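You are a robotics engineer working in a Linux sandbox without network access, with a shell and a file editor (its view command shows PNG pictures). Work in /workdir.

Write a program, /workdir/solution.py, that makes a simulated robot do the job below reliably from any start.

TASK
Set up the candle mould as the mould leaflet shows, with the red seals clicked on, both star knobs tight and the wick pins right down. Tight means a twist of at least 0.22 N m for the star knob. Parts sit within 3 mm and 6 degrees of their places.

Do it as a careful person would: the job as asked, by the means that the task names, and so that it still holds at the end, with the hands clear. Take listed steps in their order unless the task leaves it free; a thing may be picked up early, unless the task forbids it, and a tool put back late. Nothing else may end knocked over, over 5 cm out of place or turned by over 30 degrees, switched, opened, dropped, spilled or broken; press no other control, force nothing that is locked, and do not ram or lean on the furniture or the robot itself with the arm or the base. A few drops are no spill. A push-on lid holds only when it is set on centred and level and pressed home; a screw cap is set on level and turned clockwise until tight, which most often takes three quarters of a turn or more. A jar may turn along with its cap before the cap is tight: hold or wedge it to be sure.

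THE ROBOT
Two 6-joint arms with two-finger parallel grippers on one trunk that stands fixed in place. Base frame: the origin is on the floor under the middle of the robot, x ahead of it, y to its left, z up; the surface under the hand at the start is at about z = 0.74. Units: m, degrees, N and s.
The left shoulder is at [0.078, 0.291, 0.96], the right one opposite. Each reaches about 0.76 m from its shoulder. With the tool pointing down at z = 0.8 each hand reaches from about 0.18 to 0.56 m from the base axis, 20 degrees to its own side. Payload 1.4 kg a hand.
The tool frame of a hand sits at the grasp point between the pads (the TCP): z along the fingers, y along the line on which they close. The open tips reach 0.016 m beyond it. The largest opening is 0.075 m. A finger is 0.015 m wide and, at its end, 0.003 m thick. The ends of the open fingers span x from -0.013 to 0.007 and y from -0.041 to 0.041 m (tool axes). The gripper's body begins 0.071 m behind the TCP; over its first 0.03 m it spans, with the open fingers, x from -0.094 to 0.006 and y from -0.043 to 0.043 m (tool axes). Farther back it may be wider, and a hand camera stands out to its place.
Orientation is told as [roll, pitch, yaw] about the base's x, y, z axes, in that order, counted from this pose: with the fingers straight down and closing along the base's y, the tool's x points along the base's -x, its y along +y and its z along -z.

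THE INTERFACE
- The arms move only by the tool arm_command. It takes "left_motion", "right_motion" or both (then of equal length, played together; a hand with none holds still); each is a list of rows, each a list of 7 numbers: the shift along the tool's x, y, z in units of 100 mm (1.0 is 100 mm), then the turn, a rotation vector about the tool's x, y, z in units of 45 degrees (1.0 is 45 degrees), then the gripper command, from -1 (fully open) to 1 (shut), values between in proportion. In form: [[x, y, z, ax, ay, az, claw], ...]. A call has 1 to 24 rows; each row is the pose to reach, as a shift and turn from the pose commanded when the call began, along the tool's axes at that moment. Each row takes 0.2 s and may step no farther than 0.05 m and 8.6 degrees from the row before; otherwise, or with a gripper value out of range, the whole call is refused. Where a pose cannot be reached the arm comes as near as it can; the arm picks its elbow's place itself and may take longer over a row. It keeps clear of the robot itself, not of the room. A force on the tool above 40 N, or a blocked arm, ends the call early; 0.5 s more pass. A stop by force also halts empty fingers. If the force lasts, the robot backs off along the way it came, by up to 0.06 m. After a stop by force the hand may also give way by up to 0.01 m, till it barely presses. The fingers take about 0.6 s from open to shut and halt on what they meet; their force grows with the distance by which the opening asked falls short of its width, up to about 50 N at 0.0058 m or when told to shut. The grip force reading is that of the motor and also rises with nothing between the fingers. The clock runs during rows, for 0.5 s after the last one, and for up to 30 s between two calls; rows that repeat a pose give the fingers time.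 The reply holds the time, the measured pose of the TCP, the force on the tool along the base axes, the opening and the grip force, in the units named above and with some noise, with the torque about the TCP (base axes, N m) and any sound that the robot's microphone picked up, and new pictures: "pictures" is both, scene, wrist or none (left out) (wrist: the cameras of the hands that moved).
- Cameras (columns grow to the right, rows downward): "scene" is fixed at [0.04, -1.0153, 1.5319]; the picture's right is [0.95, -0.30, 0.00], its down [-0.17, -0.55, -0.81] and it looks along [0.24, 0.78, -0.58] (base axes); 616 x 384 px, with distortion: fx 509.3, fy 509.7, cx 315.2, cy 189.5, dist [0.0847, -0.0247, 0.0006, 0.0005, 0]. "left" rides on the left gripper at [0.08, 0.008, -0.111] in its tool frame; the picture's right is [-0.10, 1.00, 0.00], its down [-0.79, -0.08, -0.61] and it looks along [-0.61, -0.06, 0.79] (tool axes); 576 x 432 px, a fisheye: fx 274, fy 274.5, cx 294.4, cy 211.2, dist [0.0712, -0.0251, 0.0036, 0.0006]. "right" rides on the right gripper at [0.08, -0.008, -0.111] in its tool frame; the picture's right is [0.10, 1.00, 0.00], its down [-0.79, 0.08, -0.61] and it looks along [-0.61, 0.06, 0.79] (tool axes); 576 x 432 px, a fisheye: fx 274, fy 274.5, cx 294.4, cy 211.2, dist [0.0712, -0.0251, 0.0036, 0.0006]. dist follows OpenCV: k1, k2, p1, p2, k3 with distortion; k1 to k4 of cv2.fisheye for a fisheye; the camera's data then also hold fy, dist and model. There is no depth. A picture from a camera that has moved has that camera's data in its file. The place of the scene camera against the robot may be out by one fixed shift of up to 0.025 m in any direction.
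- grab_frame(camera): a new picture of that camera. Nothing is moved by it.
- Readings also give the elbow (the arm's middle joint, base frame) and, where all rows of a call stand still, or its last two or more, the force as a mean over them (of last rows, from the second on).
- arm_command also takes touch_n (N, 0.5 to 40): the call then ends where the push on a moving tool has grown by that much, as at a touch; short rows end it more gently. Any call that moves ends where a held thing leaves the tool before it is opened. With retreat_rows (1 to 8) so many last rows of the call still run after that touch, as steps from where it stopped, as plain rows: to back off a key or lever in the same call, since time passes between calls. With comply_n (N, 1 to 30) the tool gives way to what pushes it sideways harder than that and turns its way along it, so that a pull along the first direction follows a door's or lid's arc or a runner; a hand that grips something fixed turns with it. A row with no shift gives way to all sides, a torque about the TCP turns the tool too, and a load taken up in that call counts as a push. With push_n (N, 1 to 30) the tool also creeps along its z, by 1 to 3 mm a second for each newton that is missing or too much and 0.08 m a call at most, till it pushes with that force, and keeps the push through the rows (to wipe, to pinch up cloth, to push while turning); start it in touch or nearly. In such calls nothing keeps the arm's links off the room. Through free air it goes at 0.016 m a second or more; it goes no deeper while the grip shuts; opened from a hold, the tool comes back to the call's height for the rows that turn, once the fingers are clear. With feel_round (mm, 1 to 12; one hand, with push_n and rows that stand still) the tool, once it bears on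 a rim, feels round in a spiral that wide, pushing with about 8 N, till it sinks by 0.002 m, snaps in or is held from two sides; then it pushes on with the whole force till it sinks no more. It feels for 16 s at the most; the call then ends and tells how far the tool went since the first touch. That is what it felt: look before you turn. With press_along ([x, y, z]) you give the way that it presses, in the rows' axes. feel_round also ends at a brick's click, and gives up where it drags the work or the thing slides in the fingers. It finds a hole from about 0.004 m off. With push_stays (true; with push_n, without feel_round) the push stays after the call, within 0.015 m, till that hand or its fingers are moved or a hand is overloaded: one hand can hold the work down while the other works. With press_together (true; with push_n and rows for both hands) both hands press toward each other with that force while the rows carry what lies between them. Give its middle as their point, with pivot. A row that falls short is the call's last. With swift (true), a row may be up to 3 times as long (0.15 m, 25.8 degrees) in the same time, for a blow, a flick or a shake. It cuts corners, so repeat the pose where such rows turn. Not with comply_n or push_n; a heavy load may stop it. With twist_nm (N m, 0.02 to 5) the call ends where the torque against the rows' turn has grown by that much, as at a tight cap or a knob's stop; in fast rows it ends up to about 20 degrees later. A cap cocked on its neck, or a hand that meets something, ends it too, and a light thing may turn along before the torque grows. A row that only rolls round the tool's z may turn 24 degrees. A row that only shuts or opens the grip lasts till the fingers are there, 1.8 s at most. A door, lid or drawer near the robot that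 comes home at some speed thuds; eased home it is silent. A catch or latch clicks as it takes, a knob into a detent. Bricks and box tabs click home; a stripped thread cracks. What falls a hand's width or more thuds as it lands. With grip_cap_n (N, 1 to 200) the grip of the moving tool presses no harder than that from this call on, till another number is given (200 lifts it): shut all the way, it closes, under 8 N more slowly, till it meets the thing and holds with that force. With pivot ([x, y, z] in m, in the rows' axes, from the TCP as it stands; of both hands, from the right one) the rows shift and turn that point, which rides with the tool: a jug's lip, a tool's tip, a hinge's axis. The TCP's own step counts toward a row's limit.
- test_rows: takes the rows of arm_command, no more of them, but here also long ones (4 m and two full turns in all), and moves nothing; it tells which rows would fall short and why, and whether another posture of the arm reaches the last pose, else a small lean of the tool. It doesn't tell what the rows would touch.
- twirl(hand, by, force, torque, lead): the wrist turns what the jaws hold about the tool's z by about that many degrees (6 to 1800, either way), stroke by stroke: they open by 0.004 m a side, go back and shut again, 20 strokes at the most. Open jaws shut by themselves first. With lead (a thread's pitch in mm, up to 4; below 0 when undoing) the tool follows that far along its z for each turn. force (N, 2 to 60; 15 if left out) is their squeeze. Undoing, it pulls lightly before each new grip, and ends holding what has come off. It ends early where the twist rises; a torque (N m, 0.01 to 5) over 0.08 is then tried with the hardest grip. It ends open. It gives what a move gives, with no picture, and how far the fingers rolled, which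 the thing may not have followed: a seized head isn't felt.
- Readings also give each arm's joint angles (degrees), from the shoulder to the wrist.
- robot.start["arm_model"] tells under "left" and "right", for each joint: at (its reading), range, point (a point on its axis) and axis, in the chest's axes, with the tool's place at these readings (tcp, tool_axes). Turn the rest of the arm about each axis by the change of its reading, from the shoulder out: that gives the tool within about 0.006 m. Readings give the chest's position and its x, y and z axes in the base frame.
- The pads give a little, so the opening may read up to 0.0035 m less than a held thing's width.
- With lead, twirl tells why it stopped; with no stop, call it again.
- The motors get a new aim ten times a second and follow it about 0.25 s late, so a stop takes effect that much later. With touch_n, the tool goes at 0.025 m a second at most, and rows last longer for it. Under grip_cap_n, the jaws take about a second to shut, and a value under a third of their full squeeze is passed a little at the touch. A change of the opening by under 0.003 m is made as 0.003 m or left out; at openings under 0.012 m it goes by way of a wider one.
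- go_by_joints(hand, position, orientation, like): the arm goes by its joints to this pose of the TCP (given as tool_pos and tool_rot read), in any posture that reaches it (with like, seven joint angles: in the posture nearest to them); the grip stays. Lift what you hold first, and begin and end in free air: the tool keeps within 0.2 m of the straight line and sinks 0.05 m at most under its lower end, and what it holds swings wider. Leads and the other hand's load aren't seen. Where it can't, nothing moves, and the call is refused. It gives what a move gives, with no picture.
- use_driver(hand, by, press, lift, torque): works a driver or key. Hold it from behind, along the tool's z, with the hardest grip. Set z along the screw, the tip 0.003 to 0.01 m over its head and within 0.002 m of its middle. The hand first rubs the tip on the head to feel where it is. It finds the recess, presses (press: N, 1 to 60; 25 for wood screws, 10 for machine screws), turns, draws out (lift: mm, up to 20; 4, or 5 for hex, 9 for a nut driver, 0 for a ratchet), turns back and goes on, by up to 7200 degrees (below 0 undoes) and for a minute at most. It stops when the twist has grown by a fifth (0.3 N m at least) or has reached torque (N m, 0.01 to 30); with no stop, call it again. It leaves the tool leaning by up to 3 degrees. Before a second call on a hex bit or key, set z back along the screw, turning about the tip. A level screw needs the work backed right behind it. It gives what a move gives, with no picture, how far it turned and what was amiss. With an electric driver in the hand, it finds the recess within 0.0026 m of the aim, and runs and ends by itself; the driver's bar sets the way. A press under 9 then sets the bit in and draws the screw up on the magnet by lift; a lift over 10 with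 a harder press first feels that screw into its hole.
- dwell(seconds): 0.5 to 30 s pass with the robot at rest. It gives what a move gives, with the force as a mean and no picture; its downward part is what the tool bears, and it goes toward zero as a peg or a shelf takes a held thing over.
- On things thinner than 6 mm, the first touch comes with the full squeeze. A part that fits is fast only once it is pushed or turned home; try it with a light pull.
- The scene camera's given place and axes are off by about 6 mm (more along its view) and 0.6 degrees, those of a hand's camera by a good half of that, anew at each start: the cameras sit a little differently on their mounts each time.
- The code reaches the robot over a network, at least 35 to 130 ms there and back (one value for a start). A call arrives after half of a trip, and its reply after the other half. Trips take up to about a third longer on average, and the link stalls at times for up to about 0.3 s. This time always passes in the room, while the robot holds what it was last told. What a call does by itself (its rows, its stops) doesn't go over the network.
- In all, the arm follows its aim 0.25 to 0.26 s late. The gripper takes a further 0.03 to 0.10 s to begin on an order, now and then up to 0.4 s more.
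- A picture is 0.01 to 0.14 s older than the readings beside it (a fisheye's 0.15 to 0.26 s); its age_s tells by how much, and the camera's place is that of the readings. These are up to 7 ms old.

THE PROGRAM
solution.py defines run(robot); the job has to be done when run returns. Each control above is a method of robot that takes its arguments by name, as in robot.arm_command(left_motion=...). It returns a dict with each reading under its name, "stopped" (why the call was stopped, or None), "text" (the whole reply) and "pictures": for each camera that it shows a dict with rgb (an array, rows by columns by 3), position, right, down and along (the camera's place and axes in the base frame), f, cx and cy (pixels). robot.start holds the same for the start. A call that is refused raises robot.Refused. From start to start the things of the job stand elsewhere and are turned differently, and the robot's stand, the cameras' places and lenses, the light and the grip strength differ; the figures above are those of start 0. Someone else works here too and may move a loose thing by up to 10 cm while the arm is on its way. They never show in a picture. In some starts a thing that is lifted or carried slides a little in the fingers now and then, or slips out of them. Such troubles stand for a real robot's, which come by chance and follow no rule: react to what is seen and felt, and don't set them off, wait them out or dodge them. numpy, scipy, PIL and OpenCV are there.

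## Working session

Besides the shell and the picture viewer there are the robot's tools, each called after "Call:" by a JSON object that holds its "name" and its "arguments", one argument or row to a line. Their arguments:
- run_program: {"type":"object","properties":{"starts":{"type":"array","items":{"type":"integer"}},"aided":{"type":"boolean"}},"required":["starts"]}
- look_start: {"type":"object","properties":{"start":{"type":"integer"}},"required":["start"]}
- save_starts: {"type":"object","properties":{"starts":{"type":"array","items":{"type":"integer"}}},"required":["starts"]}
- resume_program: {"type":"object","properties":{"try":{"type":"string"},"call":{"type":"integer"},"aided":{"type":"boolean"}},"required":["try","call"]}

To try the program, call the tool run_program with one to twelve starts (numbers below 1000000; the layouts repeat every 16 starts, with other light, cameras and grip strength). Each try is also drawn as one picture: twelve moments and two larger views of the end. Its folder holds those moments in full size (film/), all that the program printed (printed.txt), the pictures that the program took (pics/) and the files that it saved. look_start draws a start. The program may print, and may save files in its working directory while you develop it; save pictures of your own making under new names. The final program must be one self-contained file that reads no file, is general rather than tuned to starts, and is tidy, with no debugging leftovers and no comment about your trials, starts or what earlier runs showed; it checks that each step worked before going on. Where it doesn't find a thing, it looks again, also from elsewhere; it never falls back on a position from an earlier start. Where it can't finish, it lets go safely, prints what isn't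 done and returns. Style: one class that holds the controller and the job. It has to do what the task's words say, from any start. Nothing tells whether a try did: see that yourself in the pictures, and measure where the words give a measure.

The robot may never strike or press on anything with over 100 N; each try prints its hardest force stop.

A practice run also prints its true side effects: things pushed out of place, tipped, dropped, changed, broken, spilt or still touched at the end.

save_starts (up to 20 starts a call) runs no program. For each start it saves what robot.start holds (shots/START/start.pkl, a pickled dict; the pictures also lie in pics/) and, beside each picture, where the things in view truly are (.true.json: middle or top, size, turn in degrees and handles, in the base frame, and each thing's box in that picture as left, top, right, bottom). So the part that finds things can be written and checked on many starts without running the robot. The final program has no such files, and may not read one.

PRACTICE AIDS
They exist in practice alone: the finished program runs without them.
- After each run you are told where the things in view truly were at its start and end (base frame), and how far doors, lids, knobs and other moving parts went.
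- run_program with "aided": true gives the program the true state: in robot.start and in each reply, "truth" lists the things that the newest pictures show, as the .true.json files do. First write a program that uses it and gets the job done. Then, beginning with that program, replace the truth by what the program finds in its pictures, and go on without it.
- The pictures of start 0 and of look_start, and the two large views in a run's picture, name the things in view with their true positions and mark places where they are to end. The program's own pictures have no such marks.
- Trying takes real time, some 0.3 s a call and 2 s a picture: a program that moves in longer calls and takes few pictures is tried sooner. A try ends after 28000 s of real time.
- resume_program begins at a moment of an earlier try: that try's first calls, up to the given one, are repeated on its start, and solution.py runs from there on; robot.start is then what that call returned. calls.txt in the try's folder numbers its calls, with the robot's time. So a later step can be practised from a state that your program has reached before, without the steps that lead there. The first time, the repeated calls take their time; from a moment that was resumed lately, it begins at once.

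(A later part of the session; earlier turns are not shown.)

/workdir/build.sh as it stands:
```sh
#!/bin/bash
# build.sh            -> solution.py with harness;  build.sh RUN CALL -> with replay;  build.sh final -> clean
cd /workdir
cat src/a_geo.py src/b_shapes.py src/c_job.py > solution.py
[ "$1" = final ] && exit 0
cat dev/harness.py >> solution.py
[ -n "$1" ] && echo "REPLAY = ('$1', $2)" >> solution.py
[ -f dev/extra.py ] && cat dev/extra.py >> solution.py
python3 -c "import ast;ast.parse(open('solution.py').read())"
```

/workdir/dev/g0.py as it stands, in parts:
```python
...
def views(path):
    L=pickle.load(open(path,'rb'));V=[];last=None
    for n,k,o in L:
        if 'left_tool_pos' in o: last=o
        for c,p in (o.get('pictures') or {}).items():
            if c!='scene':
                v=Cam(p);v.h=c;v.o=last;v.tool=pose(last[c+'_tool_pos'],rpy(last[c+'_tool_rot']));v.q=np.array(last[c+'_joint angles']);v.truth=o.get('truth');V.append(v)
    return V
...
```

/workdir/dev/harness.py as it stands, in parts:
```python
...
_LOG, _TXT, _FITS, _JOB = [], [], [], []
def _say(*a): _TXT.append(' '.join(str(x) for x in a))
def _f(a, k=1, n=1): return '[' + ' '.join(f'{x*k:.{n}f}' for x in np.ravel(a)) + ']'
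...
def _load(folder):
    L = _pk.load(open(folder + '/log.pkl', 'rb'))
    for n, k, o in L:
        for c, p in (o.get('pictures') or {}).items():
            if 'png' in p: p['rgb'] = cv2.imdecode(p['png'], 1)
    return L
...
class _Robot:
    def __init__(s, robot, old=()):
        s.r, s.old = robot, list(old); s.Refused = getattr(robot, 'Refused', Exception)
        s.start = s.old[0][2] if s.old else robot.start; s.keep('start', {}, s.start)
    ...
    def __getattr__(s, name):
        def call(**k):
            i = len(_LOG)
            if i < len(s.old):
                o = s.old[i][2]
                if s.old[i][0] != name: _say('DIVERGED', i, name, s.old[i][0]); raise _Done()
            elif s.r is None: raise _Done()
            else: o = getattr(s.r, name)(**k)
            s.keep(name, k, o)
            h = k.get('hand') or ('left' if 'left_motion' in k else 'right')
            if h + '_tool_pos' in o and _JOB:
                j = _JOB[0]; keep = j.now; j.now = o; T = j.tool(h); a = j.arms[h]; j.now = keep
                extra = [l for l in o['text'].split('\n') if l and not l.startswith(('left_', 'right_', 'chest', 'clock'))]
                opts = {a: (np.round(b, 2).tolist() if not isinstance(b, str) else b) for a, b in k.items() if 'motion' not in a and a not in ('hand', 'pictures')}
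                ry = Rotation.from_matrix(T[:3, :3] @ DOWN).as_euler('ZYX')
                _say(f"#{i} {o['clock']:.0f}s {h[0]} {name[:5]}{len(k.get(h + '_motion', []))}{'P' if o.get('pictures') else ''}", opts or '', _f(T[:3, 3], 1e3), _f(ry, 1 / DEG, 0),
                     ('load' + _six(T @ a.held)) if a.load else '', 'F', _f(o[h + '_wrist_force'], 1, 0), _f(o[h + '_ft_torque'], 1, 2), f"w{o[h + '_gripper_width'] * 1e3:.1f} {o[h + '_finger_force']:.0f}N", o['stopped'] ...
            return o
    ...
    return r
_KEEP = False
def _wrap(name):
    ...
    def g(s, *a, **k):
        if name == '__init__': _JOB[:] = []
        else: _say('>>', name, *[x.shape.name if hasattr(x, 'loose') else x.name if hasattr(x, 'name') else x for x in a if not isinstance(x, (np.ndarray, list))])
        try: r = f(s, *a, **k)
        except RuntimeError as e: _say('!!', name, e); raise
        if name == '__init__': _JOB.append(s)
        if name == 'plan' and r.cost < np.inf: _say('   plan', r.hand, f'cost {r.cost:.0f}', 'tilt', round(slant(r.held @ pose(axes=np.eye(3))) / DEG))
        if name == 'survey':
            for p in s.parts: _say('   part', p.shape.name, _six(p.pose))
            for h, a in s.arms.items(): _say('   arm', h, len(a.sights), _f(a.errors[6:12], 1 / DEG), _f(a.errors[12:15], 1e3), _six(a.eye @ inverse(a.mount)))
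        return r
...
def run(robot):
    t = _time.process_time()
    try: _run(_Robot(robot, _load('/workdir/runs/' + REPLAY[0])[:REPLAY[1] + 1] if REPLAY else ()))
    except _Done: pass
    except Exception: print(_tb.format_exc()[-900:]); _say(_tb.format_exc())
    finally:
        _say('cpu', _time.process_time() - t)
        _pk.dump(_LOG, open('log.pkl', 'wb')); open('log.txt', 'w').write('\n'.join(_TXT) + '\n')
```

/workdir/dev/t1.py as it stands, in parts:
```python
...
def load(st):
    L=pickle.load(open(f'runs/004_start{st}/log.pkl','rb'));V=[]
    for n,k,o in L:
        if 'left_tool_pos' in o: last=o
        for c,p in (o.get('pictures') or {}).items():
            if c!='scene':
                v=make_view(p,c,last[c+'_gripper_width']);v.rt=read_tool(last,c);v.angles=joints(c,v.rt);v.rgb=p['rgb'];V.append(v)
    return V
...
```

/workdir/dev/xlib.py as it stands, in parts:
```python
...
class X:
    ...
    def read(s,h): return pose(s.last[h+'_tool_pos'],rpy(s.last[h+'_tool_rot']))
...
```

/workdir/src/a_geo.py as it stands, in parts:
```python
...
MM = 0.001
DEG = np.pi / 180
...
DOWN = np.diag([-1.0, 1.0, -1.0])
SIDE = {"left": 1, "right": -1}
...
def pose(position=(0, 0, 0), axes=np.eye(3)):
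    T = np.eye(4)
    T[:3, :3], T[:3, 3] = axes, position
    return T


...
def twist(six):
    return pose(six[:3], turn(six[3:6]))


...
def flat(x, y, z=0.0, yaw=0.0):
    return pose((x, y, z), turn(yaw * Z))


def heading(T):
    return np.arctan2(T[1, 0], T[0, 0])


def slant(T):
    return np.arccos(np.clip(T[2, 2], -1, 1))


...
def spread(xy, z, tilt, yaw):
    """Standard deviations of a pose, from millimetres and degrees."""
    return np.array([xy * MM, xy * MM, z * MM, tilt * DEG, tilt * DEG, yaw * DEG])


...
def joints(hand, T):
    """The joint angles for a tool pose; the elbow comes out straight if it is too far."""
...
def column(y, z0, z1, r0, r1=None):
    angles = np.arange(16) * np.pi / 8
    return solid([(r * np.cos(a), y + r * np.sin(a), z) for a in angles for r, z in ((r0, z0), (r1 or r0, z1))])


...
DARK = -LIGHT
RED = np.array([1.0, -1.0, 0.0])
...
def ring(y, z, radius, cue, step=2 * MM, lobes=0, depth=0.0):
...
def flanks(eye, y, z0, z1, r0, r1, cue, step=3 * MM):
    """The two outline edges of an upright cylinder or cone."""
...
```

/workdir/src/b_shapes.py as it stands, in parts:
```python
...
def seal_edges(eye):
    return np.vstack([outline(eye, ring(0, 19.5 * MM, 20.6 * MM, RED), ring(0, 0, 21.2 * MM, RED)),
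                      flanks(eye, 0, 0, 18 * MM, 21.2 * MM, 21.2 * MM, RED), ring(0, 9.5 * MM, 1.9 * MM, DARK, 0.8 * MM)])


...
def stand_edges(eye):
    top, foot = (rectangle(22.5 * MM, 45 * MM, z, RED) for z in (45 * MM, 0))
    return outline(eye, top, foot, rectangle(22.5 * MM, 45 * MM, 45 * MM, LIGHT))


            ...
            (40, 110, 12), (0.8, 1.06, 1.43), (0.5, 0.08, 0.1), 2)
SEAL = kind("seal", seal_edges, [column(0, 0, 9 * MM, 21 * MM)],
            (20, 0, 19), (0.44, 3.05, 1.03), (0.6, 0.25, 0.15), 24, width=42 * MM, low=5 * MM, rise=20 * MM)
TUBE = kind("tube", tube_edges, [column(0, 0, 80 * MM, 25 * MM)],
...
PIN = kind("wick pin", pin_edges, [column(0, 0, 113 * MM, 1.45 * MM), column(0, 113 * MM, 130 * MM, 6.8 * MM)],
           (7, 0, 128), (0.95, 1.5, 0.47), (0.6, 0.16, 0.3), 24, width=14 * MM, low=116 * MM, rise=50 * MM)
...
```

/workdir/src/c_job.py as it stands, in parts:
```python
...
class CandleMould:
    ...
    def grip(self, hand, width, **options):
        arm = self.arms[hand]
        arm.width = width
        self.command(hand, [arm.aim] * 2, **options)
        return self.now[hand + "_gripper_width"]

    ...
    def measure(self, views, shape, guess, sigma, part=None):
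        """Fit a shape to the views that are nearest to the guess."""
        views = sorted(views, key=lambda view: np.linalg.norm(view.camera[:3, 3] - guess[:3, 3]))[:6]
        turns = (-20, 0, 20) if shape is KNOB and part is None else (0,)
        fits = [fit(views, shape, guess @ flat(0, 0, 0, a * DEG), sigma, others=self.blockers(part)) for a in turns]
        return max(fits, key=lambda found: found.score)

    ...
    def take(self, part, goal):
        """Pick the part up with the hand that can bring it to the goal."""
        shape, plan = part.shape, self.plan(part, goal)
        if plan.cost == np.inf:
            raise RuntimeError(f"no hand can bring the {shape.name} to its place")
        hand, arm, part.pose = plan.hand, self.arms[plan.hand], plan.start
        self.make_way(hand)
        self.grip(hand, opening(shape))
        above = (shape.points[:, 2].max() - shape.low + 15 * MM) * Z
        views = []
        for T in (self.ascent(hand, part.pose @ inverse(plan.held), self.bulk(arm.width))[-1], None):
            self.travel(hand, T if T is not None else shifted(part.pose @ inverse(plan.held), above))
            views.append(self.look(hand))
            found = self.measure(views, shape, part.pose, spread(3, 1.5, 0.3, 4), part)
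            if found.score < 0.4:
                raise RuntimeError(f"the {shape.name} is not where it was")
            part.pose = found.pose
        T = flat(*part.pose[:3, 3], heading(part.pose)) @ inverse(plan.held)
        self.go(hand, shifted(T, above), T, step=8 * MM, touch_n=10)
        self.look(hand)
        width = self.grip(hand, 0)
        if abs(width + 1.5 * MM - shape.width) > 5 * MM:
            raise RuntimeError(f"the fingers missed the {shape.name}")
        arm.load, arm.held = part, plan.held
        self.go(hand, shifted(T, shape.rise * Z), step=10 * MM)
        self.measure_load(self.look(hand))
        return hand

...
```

```bash
cd /workdir; python3 - <<'E'
s=open('src/b_shapes.py').read()
s=s.replace('''ring(0, 19.5 * MM, 20.6 * MM, RED), ring(0, 0, 21.2 * MM, RED)),
                      flanks(eye, 0, 0, 18 * MM, 21.2 * MM, 21.2 * MM, RED), ring(0, 9.5 * MM, 1.9 * MM, DARK, 0.8 * MM)])''','''ring(0, 18.7 * MM, 20.55 * MM, RED), ring(0, 0.6 * MM, 20.75 * MM, RED)),
                      flanks(eye, 0, 2 * MM, 17 * MM, 20.75 * MM, 20.75 * MM, RED), ring(0, 9.2 * MM, 1.7 * MM, DARK)])''')
s=s.replace("[column(0, 0, 9 * MM, 21 * MM)]","[column(0, 0, 9 * MM, 21 * MM)]")
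s=s.replace("low=5 * MM, rise=20 * MM)","low=5 * MM, rise=20 * MM, squeeze=20)")
import re
s=re.sub(r"(rise=\d+ \* MM)\)",r"\1, squeeze=40)",s)
open('src/b_shapes.py','w').write(s)
s=open('src/c_job.py').read()
s=s.replace("width = self.grip(hand, 0)","width = self.grip(hand, 0, grip_cap_n=shape.squeeze)")
s=s.replace("found = self.measure(views, shape, part.pose, spread(3, 1.5, 0.3, 4), part)","found = self.measure(views[-1:], shape, flat(*part.pose[:2, 3], shape.rest, heading(part.pose)), spread(3, 1, 0.3, 4), part)")
s=s.replace("shape.rest","(6 * MM if shape is PIN else 0)")
s=s.replace("shape.points[:, 2].max() - shape.low","shape.face[2] - shape.low")
open('src/c_job.py','w').write(s)
s=open('dev/harness.py').read()
s=s.replace("('left_', 'right_', 'chest', 'clock')","('left_', 'right_', 'chest', 'clock', 'left joints allow', 'right joints allow')")
s=s.replace("round(slant(r.held @ pose(axes=np.eye(3))) / DEG)","180 - round(slant(r.held) / DEG)")
s=s.replace("print(_tb.format_exc()[-900:])","print(_tb.format_exc()[-300:])")
s=s.replace('''            return o
        return call''','''                if o.get('truth') and _JOB[0].arms[h].sights and (a.load or _TRUTH):
                    for t in o['truth']:
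                        if t['name'] == 'mould base': s.base = np.array([*t['centre'][:2], .74])
                    for t in o['truth']:
                        if a.load and a.load.shape.name in t['name'] and np.linalg.norm(np.array(t['centre']) - s.base - T[:3, 3]) < .1:
                            _say('      true', t['name'], _f(np.array(t['centre']) - s.base, 1e3, 0), t['yaw'], t['tilt'], 'foot', round(t['foot_top_z'][0] * 1e3 - 740))
            return o
        return call''').replace("_KEEP = False","_KEEP = _TRUTH = False").replace("s.r, s.old = robot, list(old);","s.r, s.old, s.base = robot, list(old), np.zeros(3);")
s=s.replace('''                if o.get('truth') and _JOB[0].arms[h].sights and (a.load or _TRUTH):''','''                if o.get('truth'):''')
open('dev/harness.py','w').write(s)
E
./build.sh
cat > tl.sh <<'E'
#!/bin/bash
# tl.sh RUN [from-pattern] [n] : log from the first line matching
awk -v p="${2:->> fit_seal}" 'f||$0~p{f=1;print}' /workdir/runs/$1/log.txt | head -${3:-200} | sed -e 's/arm_c/c/; s/  */ /g; s/mould //' | cut -c1-230
E
chmod +x tl.sh
```

```text
(no output)
```

Call:
{"name": "run_program", "arguments": {
  "starts": [0],
  "aided": true
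}}

```text
start 0: the program ran to its end; ended at 177 s after 75 calls; force stops 0; side effects: none; picture: runs/006_start0/film.png
truly, at the start (base frame, m): mould tube middle [0.54, -0.013, 0.78], turned -60.0 degrees; wick pin middle [0.506, -0.248, 0.811], turned -63.0 degrees; mould tube middle [0.541, -0.106, 0.78], turned -84.0 degrees; wick pin middle [0.525, -0.29, 0.811], turned -63.0 degrees; pouring plate middle [0.27, 0.066, 0.747], turned -79.0 degrees; wick bar middle [0.319, -0.181, 0.746], turned -111.0 degrees; mould seal middle [0.475, 0.108, 0.75], turned 161.0 degrees; star knob middle [0.431, -0.255, 0.75], turned -90.0 degrees; mould seal middle [0.377, 0.076, 0.75], turned 3.0 degrees; star knob middle [0.407, -0.376, 0.75], turned -54.0 degrees; mould base middle [0.435, -0.075, 0.806], turned -90.0 degrees; pin block middle [0.515, -0.269, 0.762], turned -63.0 degrees; mould leaflet middle [0.711, -0.075, 0.873], turned -84.0 degrees; brass link middle [0.513, 0.463, 0.76], turned -90.0 degrees
truly, at the end (base frame, m): mould tube middle [0.54, -0.013, 0.78], turned -60.0 degrees; wick pin middle [0.506, -0.248, 0.811], turned -63.0 degrees; mould tube middle [0.541, -0.106, 0.78], turned -84.0 degrees; wick pin middle [0.525, -0.29, 0.811], turned -63.0 degrees; pouring plate middle [0.27, 0.066, 0.747], turned -79.0 degrees; wick bar middle [0.319, -0.181, 0.746], turned -111.0 degrees; mould seal middle [0.435, -0.045, 0.764], turned 26.0 degrees; star knob middle [0.431, -0.255, 0.75], turned -90.0 degrees; mould seal middle [0.419, 0.107, 0.75], turned 6.0 degrees; star knob middle [0.407, -0.376, 0.75], turned -54.0 degrees; mould base middle [0.435, -0.075, 0.806], turned -90.0 degrees; mould leaflet middle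 [0.711, -0.075, 0.873], turned -84.0 degrees; pin block middle [0.515, -0.269, 0.762], turned -63.0 degrees; brass link middle [0.585, 0.463, 0.76], turned -90.0 degrees
in fit_seal
    hand = self.take(self.next_part(SEAL), goal)
  File "solution.py", line 1055, in g
    try: r = f(s, *a, **k)
             ~^^^^^^^^^^^^
  File "solution.py", line 914, in take
    raise RuntimeError(f"the {shape.name} is not where it was")
RuntimeError: the seal is not where it was
```

```bash
cd /workdir; ./tl.sh 006_start0 | head -72
```

```text
>> fit_seal 0.03
>> take seal
>> plan seal
 plan left cost 4 tilt 0
#42 110s l c2 [-36.3 38.0 208.0] [27 -2 -5] F [2 -3 1] [0.05 -0.01 -0.02] w60.2 0N 
#43 112s l c9 [37.9 183.5 169.2] [0 0 0] F [4 -2 1] [-0.01 0.02 0.02] w60.2 0N 
#44 114s l c4P [37.2 183.6 168.6] [0 0 0] F [3 -2 1] [0.02 -0.03 -0.01] w60.2 0N 
 fit seal v[44] s1.00/89 b-0.2 [41.0 181.5 0.4][0.0 -0.0 -0.0] d [1.4 -1.5 0.4] [0.0 -0.0 -0.0]
#45 115s l c6 [36.2 182.0 52.8] [-0 -0 -0] F [-0 -0 1] [-0.01 0.07 0.03] w60.2 0N 
#46 117s l c4P [36.1 182.1 52.8] [-0 -0 -0] F [-0 0 2] [0.01 0.04 -0.01] w60.2 0N 
 fit seal v[46] s0.98/89 b-0.3 [38.9 181.6 0.4][0.0 -0.0 -0.0] d [-2.1 0.2 0.4] [0.0 -0.0 0.0]
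#47 119s l c5 {'touch_n': 10} [36.9 181.6 22.9] [-0 -0 -0] F [-0 0 1] [0.01 0.01 -0.03] w60.2 0N 
#48 120s l c4P [36.8 181.6 22.8] [-0 -0 -0] F [-1 1 1] [-0.02 0.02 -0.01] w60.2 0N 
#49 122s l c2 {'grip_cap_n': 20} [36.6 181.3 20.7] [-0 -0 -0] F [3 -2 0] [-0.02 0.07 -0.01] w39.7 18N 
#50 123s l c2 [35.8 181.9 36.1] [-0 0 -0] load[38.7 181.9 15.6][-0.0 0.2 -0.2] F [1 -0 -1] [0.01 0.00 0.03] w39.7 18N 
 true seal [40 183 25] 161.0 0 foot 15
#51 124s l c4P [35.8 181.9 36.1] [-0 0 -0] load[38.7 181.9 15.6][-0.0 0.2 -0.2] F [1 -1 -1] [0.01 -0.01 0.00] w39.7 18N 
 true seal [40 183 25] 161.0 0 foot 15
 fit seal v[51] s0.67/63 b-0.1 [40.3 181.8 15.8][0.1 -2.0 -0.1] d [1.5 -0.0 0.1] [0.0 -2.2 -0.0]
>> bring left 0.014
#52 130s l c24 [23.9 108.4 177.2] [-80 -2 3] load[26.0 103.5 157.0][-0.1 -5.7 -80.1] F [-1 1 -2] [-0.10 -0.08 0.03] w39.7 18N 
 true seal [26 105 166] 81.0 4 foot 154
#53 134s l c18 [2.6 34.6 52.8] [-135 2 -0] load[-0.1 31.8 32.3][-0.4 -0.2 -135.0] F [1 -0 1] [0.01 0.00 -0.01] w40.6 22N 
 true seal [0 33 43] 26.0 2 foot 32
#54 135s l c4P [2.4 34.5 49.9] [-135 2 -0] load[-0.4 31.9 29.4][-0.4 0.2 -134.9] F [2 -1 -1] [0.02 0.01 0.01] w42.2 23N 
 true seal [0 34 40] 26.0 2 foot 29
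 fit seal v[54] s0.90/74 b-0.4 [0.8 32.2 29.3][-0.6 -0.3 -134.9] d [0.1 0.1 -0.2] [-0.4 0.1 0.0]
 fit base v[54] s0.91/250 b0.3 [0.2 -1.7 0.0][-0.1 0.2 0.0] d [0.2 -1.7 0.0] [-0.1 0.2 0.0]
#55 136s l c1 [2.0 30.5 49.1] [-135 2 -0] load[-0.5 28.1 28.4][-0.1 -0.2 -135.2] F [-3 3 -1] [-0.04 0.03 -0.04] w42.2 22N 
 true seal [1 28 39] 26.0 2 foot 28
#56 138s l c4P [2.1 30.2 49.3] [-135 2 -0] load[-0.4 27.8 28.6][-0.3 -0.2 -135.2] F [-2 2 -1] [0.00 0.00 0.01] w42.2 22N 
 true seal [1 28 39] 26.0 2 foot 28
 fit seal v[56] s0.92/74 b-0.3 [1.0 27.6 28.9][0.6 -0.3 -135.2] d [0.2 0.1 0.4] [0.2 -0.4 0.0]
 fit base v[56] s0.87/255 b0.3 [-0.8 -1.5 -0.1][-0.0 0.2 -0.0] d [-0.8 -1.5 -0.1] [-0.0 0.2 -0.0]
#57 139s l c1 [1.2 34.0 45.3] [-135 2 -1] load[-1.3 31.8 25.0][-0.0 0.5 -135.0] F [-2 2 -0] [-0.05 -0.01 0.00] w42.2 22N 
 true seal [-2 30 35] 26.0 2 foot 24
#58 140s l c4P [1.2 33.7 45.5] [-135 2 -1] load[-1.2 31.5 25.2][0.0 0.3 -135.0] F [1 -2 -1] [0.02 0.00 0.01] w42.2 23N 
 true seal [-2 30 35] 26.0 2 foot 24
 fit seal v[58] s0.97/74 b-0.2 [-0.1 31.8 25.5][0.0 -0.1 -135.0] d [0.1 0.1 0.3] [-0.3 -0.0 0.0]
 fit base v[58] s0.89/254 b0.3 [0.4 -0.3 0.7][-0.1 0.1 0.1] d [0.4 -0.3 0.7] [-0.1 0.1 0.1]
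#59 141s l c1 [0.5 31.8 47.3] [-135 2 -0] load[-1.8 29.6 27.2][0.0 -0.1 -135.2] F [1 -1 1] [-0.02 -0.01 -0.02] w42.2 22N 
 true seal [-1 29 37] 26.0 2 foot 26
#60 142s l c4P [0.5 31.8 47.2] [-135 2 -0] load[-1.8 29.6 27.1][0.0 -0.1 -135.2] F [1 -2 -1] [-0.01 -0.01 0.00] w42.2 22N 
 true seal [-1 29 37] 26.0 2 foot 26
 fit seal v[60] s0.92/74 b-0.1 [-0.7 29.6 27.2][-0.1 -0.6 -135.1] d [0.1 0.0 0.1] [-0.3 0.0 0.0]
 fit base v[60] s0.89/254 b0.3 [-0.3 -0.4 0.5][-0.0 0.2 0.0] d [-0.3 -0.4 0.5] [-0.0 0.2 0.0]
#61 144s l c1 [1.8 30.8 48.1] [-135 2 -1] load[-0.6 28.8 28.2][-0.3 -0.0 -134.9] F [-3 4 0] [-0.04 -0.02 -0.04] w42.2 22N 
 true seal [0 28 39] 26.0 2 foot 28
#62 146s l c9 {'touch_n': 5} [1.6 32.4 35.5] [-135 3 -1] load[-0.7 30.5 15.6][0.0 0.5 -134.9] F [-0 2 1] [-0.01 0.00 -0.04] w42.2 22N stopped in row 9 (left hand): the force on the tool changed by as much as was asked; the command
 true seal [0 30 26] 26.0 3 foot 14
#63 147s l c4P [1.6 32.3 35.5] [-135 3 -1] load[-0.7 30.4 15.6][0.0 0.5 -134.9] F [-1 0 0] [0.03 0.00 -0.01] w42.2 21N 
 true seal [0 30 26] 26.0 3 foot 14
#64 150s l c12P {'push_n': 25, 'press_along': [-0.04, 0.01, 1.0]} [2.3 35.0 25.3] [-135 4 -1] load[0.5 33.6 5.2][2.1 1.6 -134.5] F [-4 0 26] [-0.19 -0.02 0.03] w42.6 19N heard: snap
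 true seal [0 30 24] 26.0 0 foot 14
>> release left
#65 152s l c2 [-2.2 39.4 26.5] [-134 5 -3] F [-8 2 26] [-0.57 -0.32 -0.15] w58.6 0N 
#66 153s l c3 [-2.2 39.0 32.3] [-134 4 -3] F [1 -1 1] [-0.02 -0.06 -0.03] w59.5 0N 
#67 154s l c4P [-2.2 38.9 32.3] [-134 4 -3] F [1 -1 1] [0.00 0.02 0.00] w59.5 0N 
>> fit_seal -0.03
>> take seal
>> plan seal
 plan right cost 6 tilt 0
#68 160s l c24 [-61.0 473.6 274.3] [-18 -6 5] F [3 -0 1] [0.01 0.06 0.01] w59.5 0N 
#69 163s l c12 [-230.3 535.2 272.6] [50 -11 1] F [0 -1 -0] [0.01 -0.01 -0.02] w59.5 0N 
#70 164s r c2 [-233.9 -380.5 279.5] [-52 -11 -0] F [0 1 0] [0.00 -0.01 -0.02] w60.2 0N 
#71 170s r c24 [16.3 -27.6 232.8] [45 -9 -3] F [-3 -2 -0] [0.03 -0.01 0.01] w60.2 0N 
#72 172s r c8 [-57.7 149.9 172.4] [74 -8 -3] F [-2 -4 -1] [0.00 -0.03 0.00] w60.2 0N 
#73 173s r c4P [-57.6 149.9 172.4] [74 -8 -3] F [-2 -2 -2] [-0.01 -0.02 0.02] w60.2 0N 
 fit seal v[73] s1.00/89 b-0.0 [-57.3 151.6 -0.1][0.1 0.0 75.0] d [1.2 1.1 -0.1] [0.0 0.1 -0.0]
#74 175s r c6 [-58.5 147.0 56.0] [75 -0 0] F [0 1 1] [-0.04 0.02 -0.05] w60.2 0N 
#75 176s r c4P [-58.5 146.8 55.9] [75 -0 0] F [-0 1 0] [-0.05 -0.02 0.01] w60.2 0N 
 fit seal v[75] s0.01/89 b-0.0 [-56.9 151.1 -0.0][0.0 -0.0 75.0] d [0.3 -0.6 -0.0] [0.0 0.0 0.0]
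```

```bash
cd /workdir; cat > dev/cmd.py <<'E'
import sys;sys.path.insert(0,'dev')
from rp import *
import rp
L=rp._load('runs/'+sys.argv[1]);a,b=int(sys.argv[2]),int(sys.argv[3])
rd=lambda o,h:pose(o[h+'_tool_pos'],Rotation.from_euler('xyz',o[h+'_tool_rot'],degrees=True).as_matrix()@DOWN)
cmd={h:rd(L[0][2],h) for h in SIDE}
for i,(n,k,o) in enumerate(L):
    for h in SIDE:
        if h+'_motion' in k:
            r=np.array(k[h+'_motion'][-1]);old=cmd[h];cmd[h]=cmd[h]@twist(np.r_[r[:3]*.1,r[3:6]*45*DEG]);R=rd(o,h)
            if a<=i<=b: print(i,h[0],len(k[h+'_motion']),f"{o['clock']:.1f}",'dq cmd',(joints(h,cmd[h])-joints(h,old)).round(4)/DEG,'err mm',(R-cmd[h])[:3,3]*1e3,'err q',(joints(h,R)-joints(h,cmd[h]))/DEG,(o['stopped'] or '')[60:])
            if o['stopped'] or 'push_n' in k: cmd[h]=R
print(L[62][2]['stopped'])
E
python3 dev/cmd.py 006_start0 36 66
```

```text
36 l 8 88.1 dq cmd [ 25.06 -12.14  14.87  -3.22  -0.38  36.02] err mm [-2.14 -0.58  1.34] err q [ 0.3  -0.16 -0.1   0.46 -0.07  0.04] 
37 l 4 89.5 dq cmd [0. 0. 0. 0. 0. 0.] err mm [-2.24 -0.48  1.24] err q [ 0.3  -0.18 -0.05  0.44 -0.07  0.04] 
38 l 10 92.2 dq cmd [ 23.83  35.94 -51.72  15.28  -0.34  -8.98] err mm [ 3.96 -1.15 -1.06] err q [-0.43  0.42 -0.53 -0.3  -0.25 -0.37] 
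39 l 4 93.6 dq cmd [0. 0. 0. 0. 0. 0.] err mm [ 3.86 -1.15 -1.16] err q [-0.42  0.54 -0.69 -0.16 -0.25 -0.36] 
40 l 22 98.8 dq cmd [-16.47   5.43  -9.17  -1.9    0.03  67.57] err mm [ 0.07 -0.85  0.44] err q [ 0.07  0.13 -0.32  0.07 -0.02 -0.12] 
41 l 4 100.1 dq cmd [0. 0. 0. 0. 0. 0.] err mm [ 0.17 -0.85  0.44] err q [ 0.06  0.16 -0.37  0.09 -0.02 -0.13] 
42 l 2 109.7 dq cmd [0. 0. 0. 0. 0. 0.] err mm [-0.53 -0.05 -2.06] err q [ 0.05  0.05  0.37 -0.23  0.   -0.13] 
43 l 9 112.1 dq cmd [-17.63   6.84  -2.96   2.38   0.11 -44.2 ] err mm [ 1.78 -0.76 -1.01] err q [-0.03  0.91 -1.45  0.59 -0.05  0.16] 
44 l 4 113.5 dq cmd [0. 0. 0. 0. 0. 0.] err mm [ 1.08 -0.66 -1.71] err q [-0.01  0.97 -1.38  0.68 -0.04  0.19] 
45 l 6 115.2 dq cmd [  0.27   2.96  21.61 -24.98   0.03  -0.15] err mm [-0.96 -0.21  1.07] err q [ 0.01 -0.29  0.32 -0.01 -0.12  0.22] 
46 l 4 116.6 dq cmd [0. 0. 0. 0. 0. 0.] err mm [-1.06 -0.21  1.07] err q [ 0.01 -0.32  0.37 -0.03 -0.12  0.22] 
47 l 5 118.6 dq cmd [ 0.07  3.04  1.75 -4.57 -0.01  0.05] err mm [ 0.16 -0.29  2.93] err q [-0.02 -0.57  0.38 -0.1  -0.07  0.21] 
48 l 4 119.9 dq cmd [0. 0. 0. 0. 0. 0.] err mm [ 0.06 -0.29  2.83] err q [-0.03 -0.47  0.23  0.05 -0.11  0.2 ] 
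49 l 2 121.9 dq cmd [0. 0. 0. 0. 0. 0.] err mm [-0.24 -0.59  0.73] err q [ 0.03 -0.3   0.39 -0.29 -0.11  0.16] 
50 l 2 122.9 dq cmd [ 0.03 -1.59 -1.21  3.04 -0.02  0.05] err mm [-0.31  0.1  -1.89] err q [-0.04 -0.07  0.58 -0.63 -0.11  0.08] 
51 l 4 124.2 dq cmd [0. 0. 0. 0. 0. 0.] err mm [-0.31  0.1  -1.89] err q [-0.04 -0.07  0.58 -0.63 -0.11  0.08] 
52 l 24 129.7 dq cmd [ 14.99  -0.46 -31.67  30.5    1.62 -65.05] err mm [ 5.84 -4.24 -0.77] err q [-0.14 -1.04  2.04 -3.1  -0.28  0.12] 
53 l 18 133.9 dq cmd [ 10.36   5.2   19.82 -23.2    0.87 -44.43] err mm [0.14 1.84 3.59] err q [-0.24 -0.91  0.91 -0.17 -0.27 -0.1 ] 
54 l 4 135.2 dq cmd [0. 0. 0. 0. 0. 0.] err mm [-0.16  1.84  0.59] err q [-0.18 -0.32  0.44 -0.   -0.18  0.06] 
55 l 1 136.3 dq cmd [ 0.45  1.28 -1.93  0.84  0.3   0.37] err mm [0.54 0.03 2.18] err q [-0.13 -0.27 -0.02  0.13 -0.26 -0.12] 
56 l 4 137.7 dq cmd [0. 0. 0. 0. 0. 0.] err mm [ 0.64 -0.27  2.38] err q [-0.15 -0.19 -0.24  0.27 -0.36 -0.14] 
57 l 1 138.7 dq cmd [-0.11  0.06  0.3   0.03 -0.35  0.02] err mm [0.61 1.06 0.21] err q [-0.18 -0.12  0.15 -0.   -0.15 -0.19] 
58 l 4 140.1 dq cmd [0. 0. 0. 0. 0. 0.] err mm [0.61 0.76 0.41] err q [-0.15 -0.2   0.27 -0.14 -0.14 -0.16] 
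59 l 1 141.1 dq cmd [-0.05  0.38 -1.29  0.92 -0.05  0.06] err mm [-0.13  0.55  0.7 ] err q [-0.06 -0.72  1.24 -0.8  -0.08 -0.28] 
60 l 4 142.5 dq cmd [0. 0. 0. 0. 0. 0.] err mm [-0.13  0.55  0.6 ] err q [-0.06 -0.71  1.25 -0.81 -0.08 -0.28] 
61 l 1 143.6 dq cmd [ 0.05  0.79 -1.43  1.11  0.18  0.15] err mm [ 0.43 -0.69  1.84] err q [-0.07 -0.39  0.3  -0.26 -0.27 -0.1 ] 
62 l 9 146.1 dq cmd [ 0.02  1.23  1.5  -2.73 -0.    0.02] err mm [0.36 0.91 6.18] err q [-0.06 -0.68 -0.07  0.73  0.11 -0.1 ] by as much as was asked; the commanded pose now lies on the row's line, as far along as the tool got
63 l 4 147.4 dq cmd [0. 0. 0. 0. 0. 0.] err mm [ 0.  -0.1  0. ] err q [ 0.01  0.03 -0.06  0.03  0.    0.01] 
64 l 12 150.4 dq cmd [0. 0. 0. 0. 0. 0.] err mm [  0.6   2.6 -10.5] err q [ 0.33  1.01  0.79 -1.45  1.8   0.7 ] 
65 l 2 151.6 dq cmd [0. 0. 0. 0. 0. 0.] err mm [-4.8  4.7  0.8] err q [ 0.07  0.54 -1.22  2.61  0.05  0.47] 
66 l 3 152.8 dq cmd [ 0.03 -1.33 -3.29  6.6   0.05  0.43] err mm [  0.03  -0.95 -19.15] err q [-0.25  1.32  1.6  -3.05 -0.99 -0.27] 
stopped in row 9 (left hand): the force on the tool changed by as much as was asked; the commanded pose now lies on the row's line, as far along as the tool got
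```

```bash
cd /workdir && ls -la . src dev runs && cat build.sh && wc -l src/*
```

```text
.:
total 112
drwxr-xr-x  9 agent agent  4096 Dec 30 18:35 .
drwxr-xr-x 22 root  root   4096 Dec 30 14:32 ..
-rwxr-xr-x  1 agent agent   430 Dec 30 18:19 build.sh
drwxr-xr-x  2 agent agent  4096 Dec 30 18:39 dev
-rw-r--r--  1 agent agent   498 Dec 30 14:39 mont.py
drwxr-xr-x  2 agent agent  4096 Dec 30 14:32 pics
drwxr-xr-x 10 agent agent  4096 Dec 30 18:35 runs
drwxr-xr-x 18 agent agent  4096 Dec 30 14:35 shots
-rw-r--r--  1 agent agent 53479 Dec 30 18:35 solution.py
drwxr-xr-x  2 agent agent  4096 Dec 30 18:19 src
drwxr-xr-x  3 agent agent  4096 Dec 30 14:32 start0
-rwxr-xr-x  1 agent agent   230 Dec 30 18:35 tl.sh
-rw-r--r--  1 agent agent   231 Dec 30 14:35 up.py
drwxr-xr-x  2 agent agent  4096 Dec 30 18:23 v

dev:
total 356
drwxr-xr-x 2 agent agent  4096 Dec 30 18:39 .
drwxr-xr-x 9 agent agent  4096 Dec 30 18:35 ..
-rw-r--r-- 1 agent agent 61865 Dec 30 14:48 c1.pkl
-rw-r--r-- 1 agent agent  3476 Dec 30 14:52 c1.py
-rw-r--r-- 1 agent agent  1044 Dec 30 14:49 c2.py
-rw-r--r-- 1 agent agent 61865 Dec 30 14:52 c3.pkl
-rw-r--r-- 1 agent agent  1780 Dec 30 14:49 c3.py
-rw-r--r-- 1 agent agent  2083 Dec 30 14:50 c4.py
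-rw-r--r-- 1 agent agent   788 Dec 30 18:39 cmd.py
-rw-r--r-- 1 agent agent  1682 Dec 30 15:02 col.py
-rw-r--r-- 1 agent agent  1915 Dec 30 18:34 dims.py
-rw-r--r-- 1 agent agent  1878 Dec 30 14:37 e1.py
-rw-r--r-- 1 agent agent  1668 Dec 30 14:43 e2.py
-rw-r--r-- 1 agent agent  2187 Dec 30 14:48 g0.py
-rw-r--r-- 1 agent agent  6493 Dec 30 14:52 g1.py
-rw-r--r-- 1 agent agent  5491 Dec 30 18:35 harness.py
-rw-r--r-- 1 agent agent  1113 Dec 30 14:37 kin0.py
-rw-r--r-- 1 agent agent   675 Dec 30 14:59 lay.py
-rw-r--r-- 1 agent agent  3026 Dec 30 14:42 m1.pkl
-rw-r--r-- 1 agent agent   881 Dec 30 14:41 m1.py
-rw-r--r-- 1 agent agent  1544 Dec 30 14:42 m2.py
-rw-r--r-- 1 agent agent  3657 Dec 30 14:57 m3.py
-rw-r--r-- 1 agent agent  1793 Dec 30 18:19 rp.py
-rw-r--r-- 1 agent agent  2869 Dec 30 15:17 t1.pkl
-rw-r--r-- 1 agent agent  2117 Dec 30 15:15 t1.py
-rw-r--r-- 1 agent agent  2825 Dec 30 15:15 t2.py
-rw-r--r-- 1 agent agent  1448 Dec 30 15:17 t3.py
-rw-r--r-- 1 agent agent  1062 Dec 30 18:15 t4.py
-rw-r--r-- 1 agent agent   836 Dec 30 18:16 t5.py
-rw-r--r-- 1 agent agent 95343 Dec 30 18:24 t6.pkl
-rw-r--r-- 1 agent agent   447 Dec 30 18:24 t6.py
-rw-r--r-- 1 agent agent  4124 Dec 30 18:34 t7.py
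-rw-r--r-- 1 agent agent  2980 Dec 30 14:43 xlib.py

runs:
total 40
drwxr-xr-x 10 agent agent 4096 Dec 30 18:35 .
drwxr-xr-x  9 agent agent 4096 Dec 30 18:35 ..
drwxr-xr-x  3 agent agent 4096 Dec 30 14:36 002_start4
drwxr-xr-x  4 agent agent 4096 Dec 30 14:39 003_start0
drwxr-xr-x  4 agent agent 4096 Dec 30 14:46 004_start0
drwxr-xr-x  4 agent agent 4096 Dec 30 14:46 004_start4
drwxr-xr-x  4 agent agent 4096 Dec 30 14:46 004_start7
drwxr-xr-x  4 agent agent 4096 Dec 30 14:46 004_start9
drwxr-xr-x  4 agent agent 4096 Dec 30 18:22 005_start0
drwxr-xr-x  4 agent agent 4096 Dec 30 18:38 006_start0

src:
total 60
drwxr-xr-x 2 agent agent  4096 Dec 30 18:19 .
drwxr-xr-x 9 agent agent  4096 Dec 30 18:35 ..
-rw-r--r-- 1 agent agent 15506 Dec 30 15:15 a_geo.py
-rw-r--r-- 1 agent agent 13339 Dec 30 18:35 b_shapes.py
-rw-r--r-- 1 agent agent 19143 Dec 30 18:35 c_job.py
#!/bin/bash
# build.sh            -> solution.py with harness;  build.sh RUN CALL -> with replay;  build.sh final -> clean
cd /workdir
cat src/a_geo.py src/b_shapes.py src/c_job.py > solution.py
[ "$1" = final ] && exit 0
cat dev/harness.py >> solution.py
[ -n "$1" ] && echo "REPLAY = ('$1', $2)" >> solution.py
[ -f dev/extra.py ] && cat dev/extra.py >> solution.py
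python3 -c "import ast;ast.parse(open('solution.py').read())"
  356 src/a_geo.py
  248 src/b_shapes.py
  383 src/c_job.py
  987 total
```

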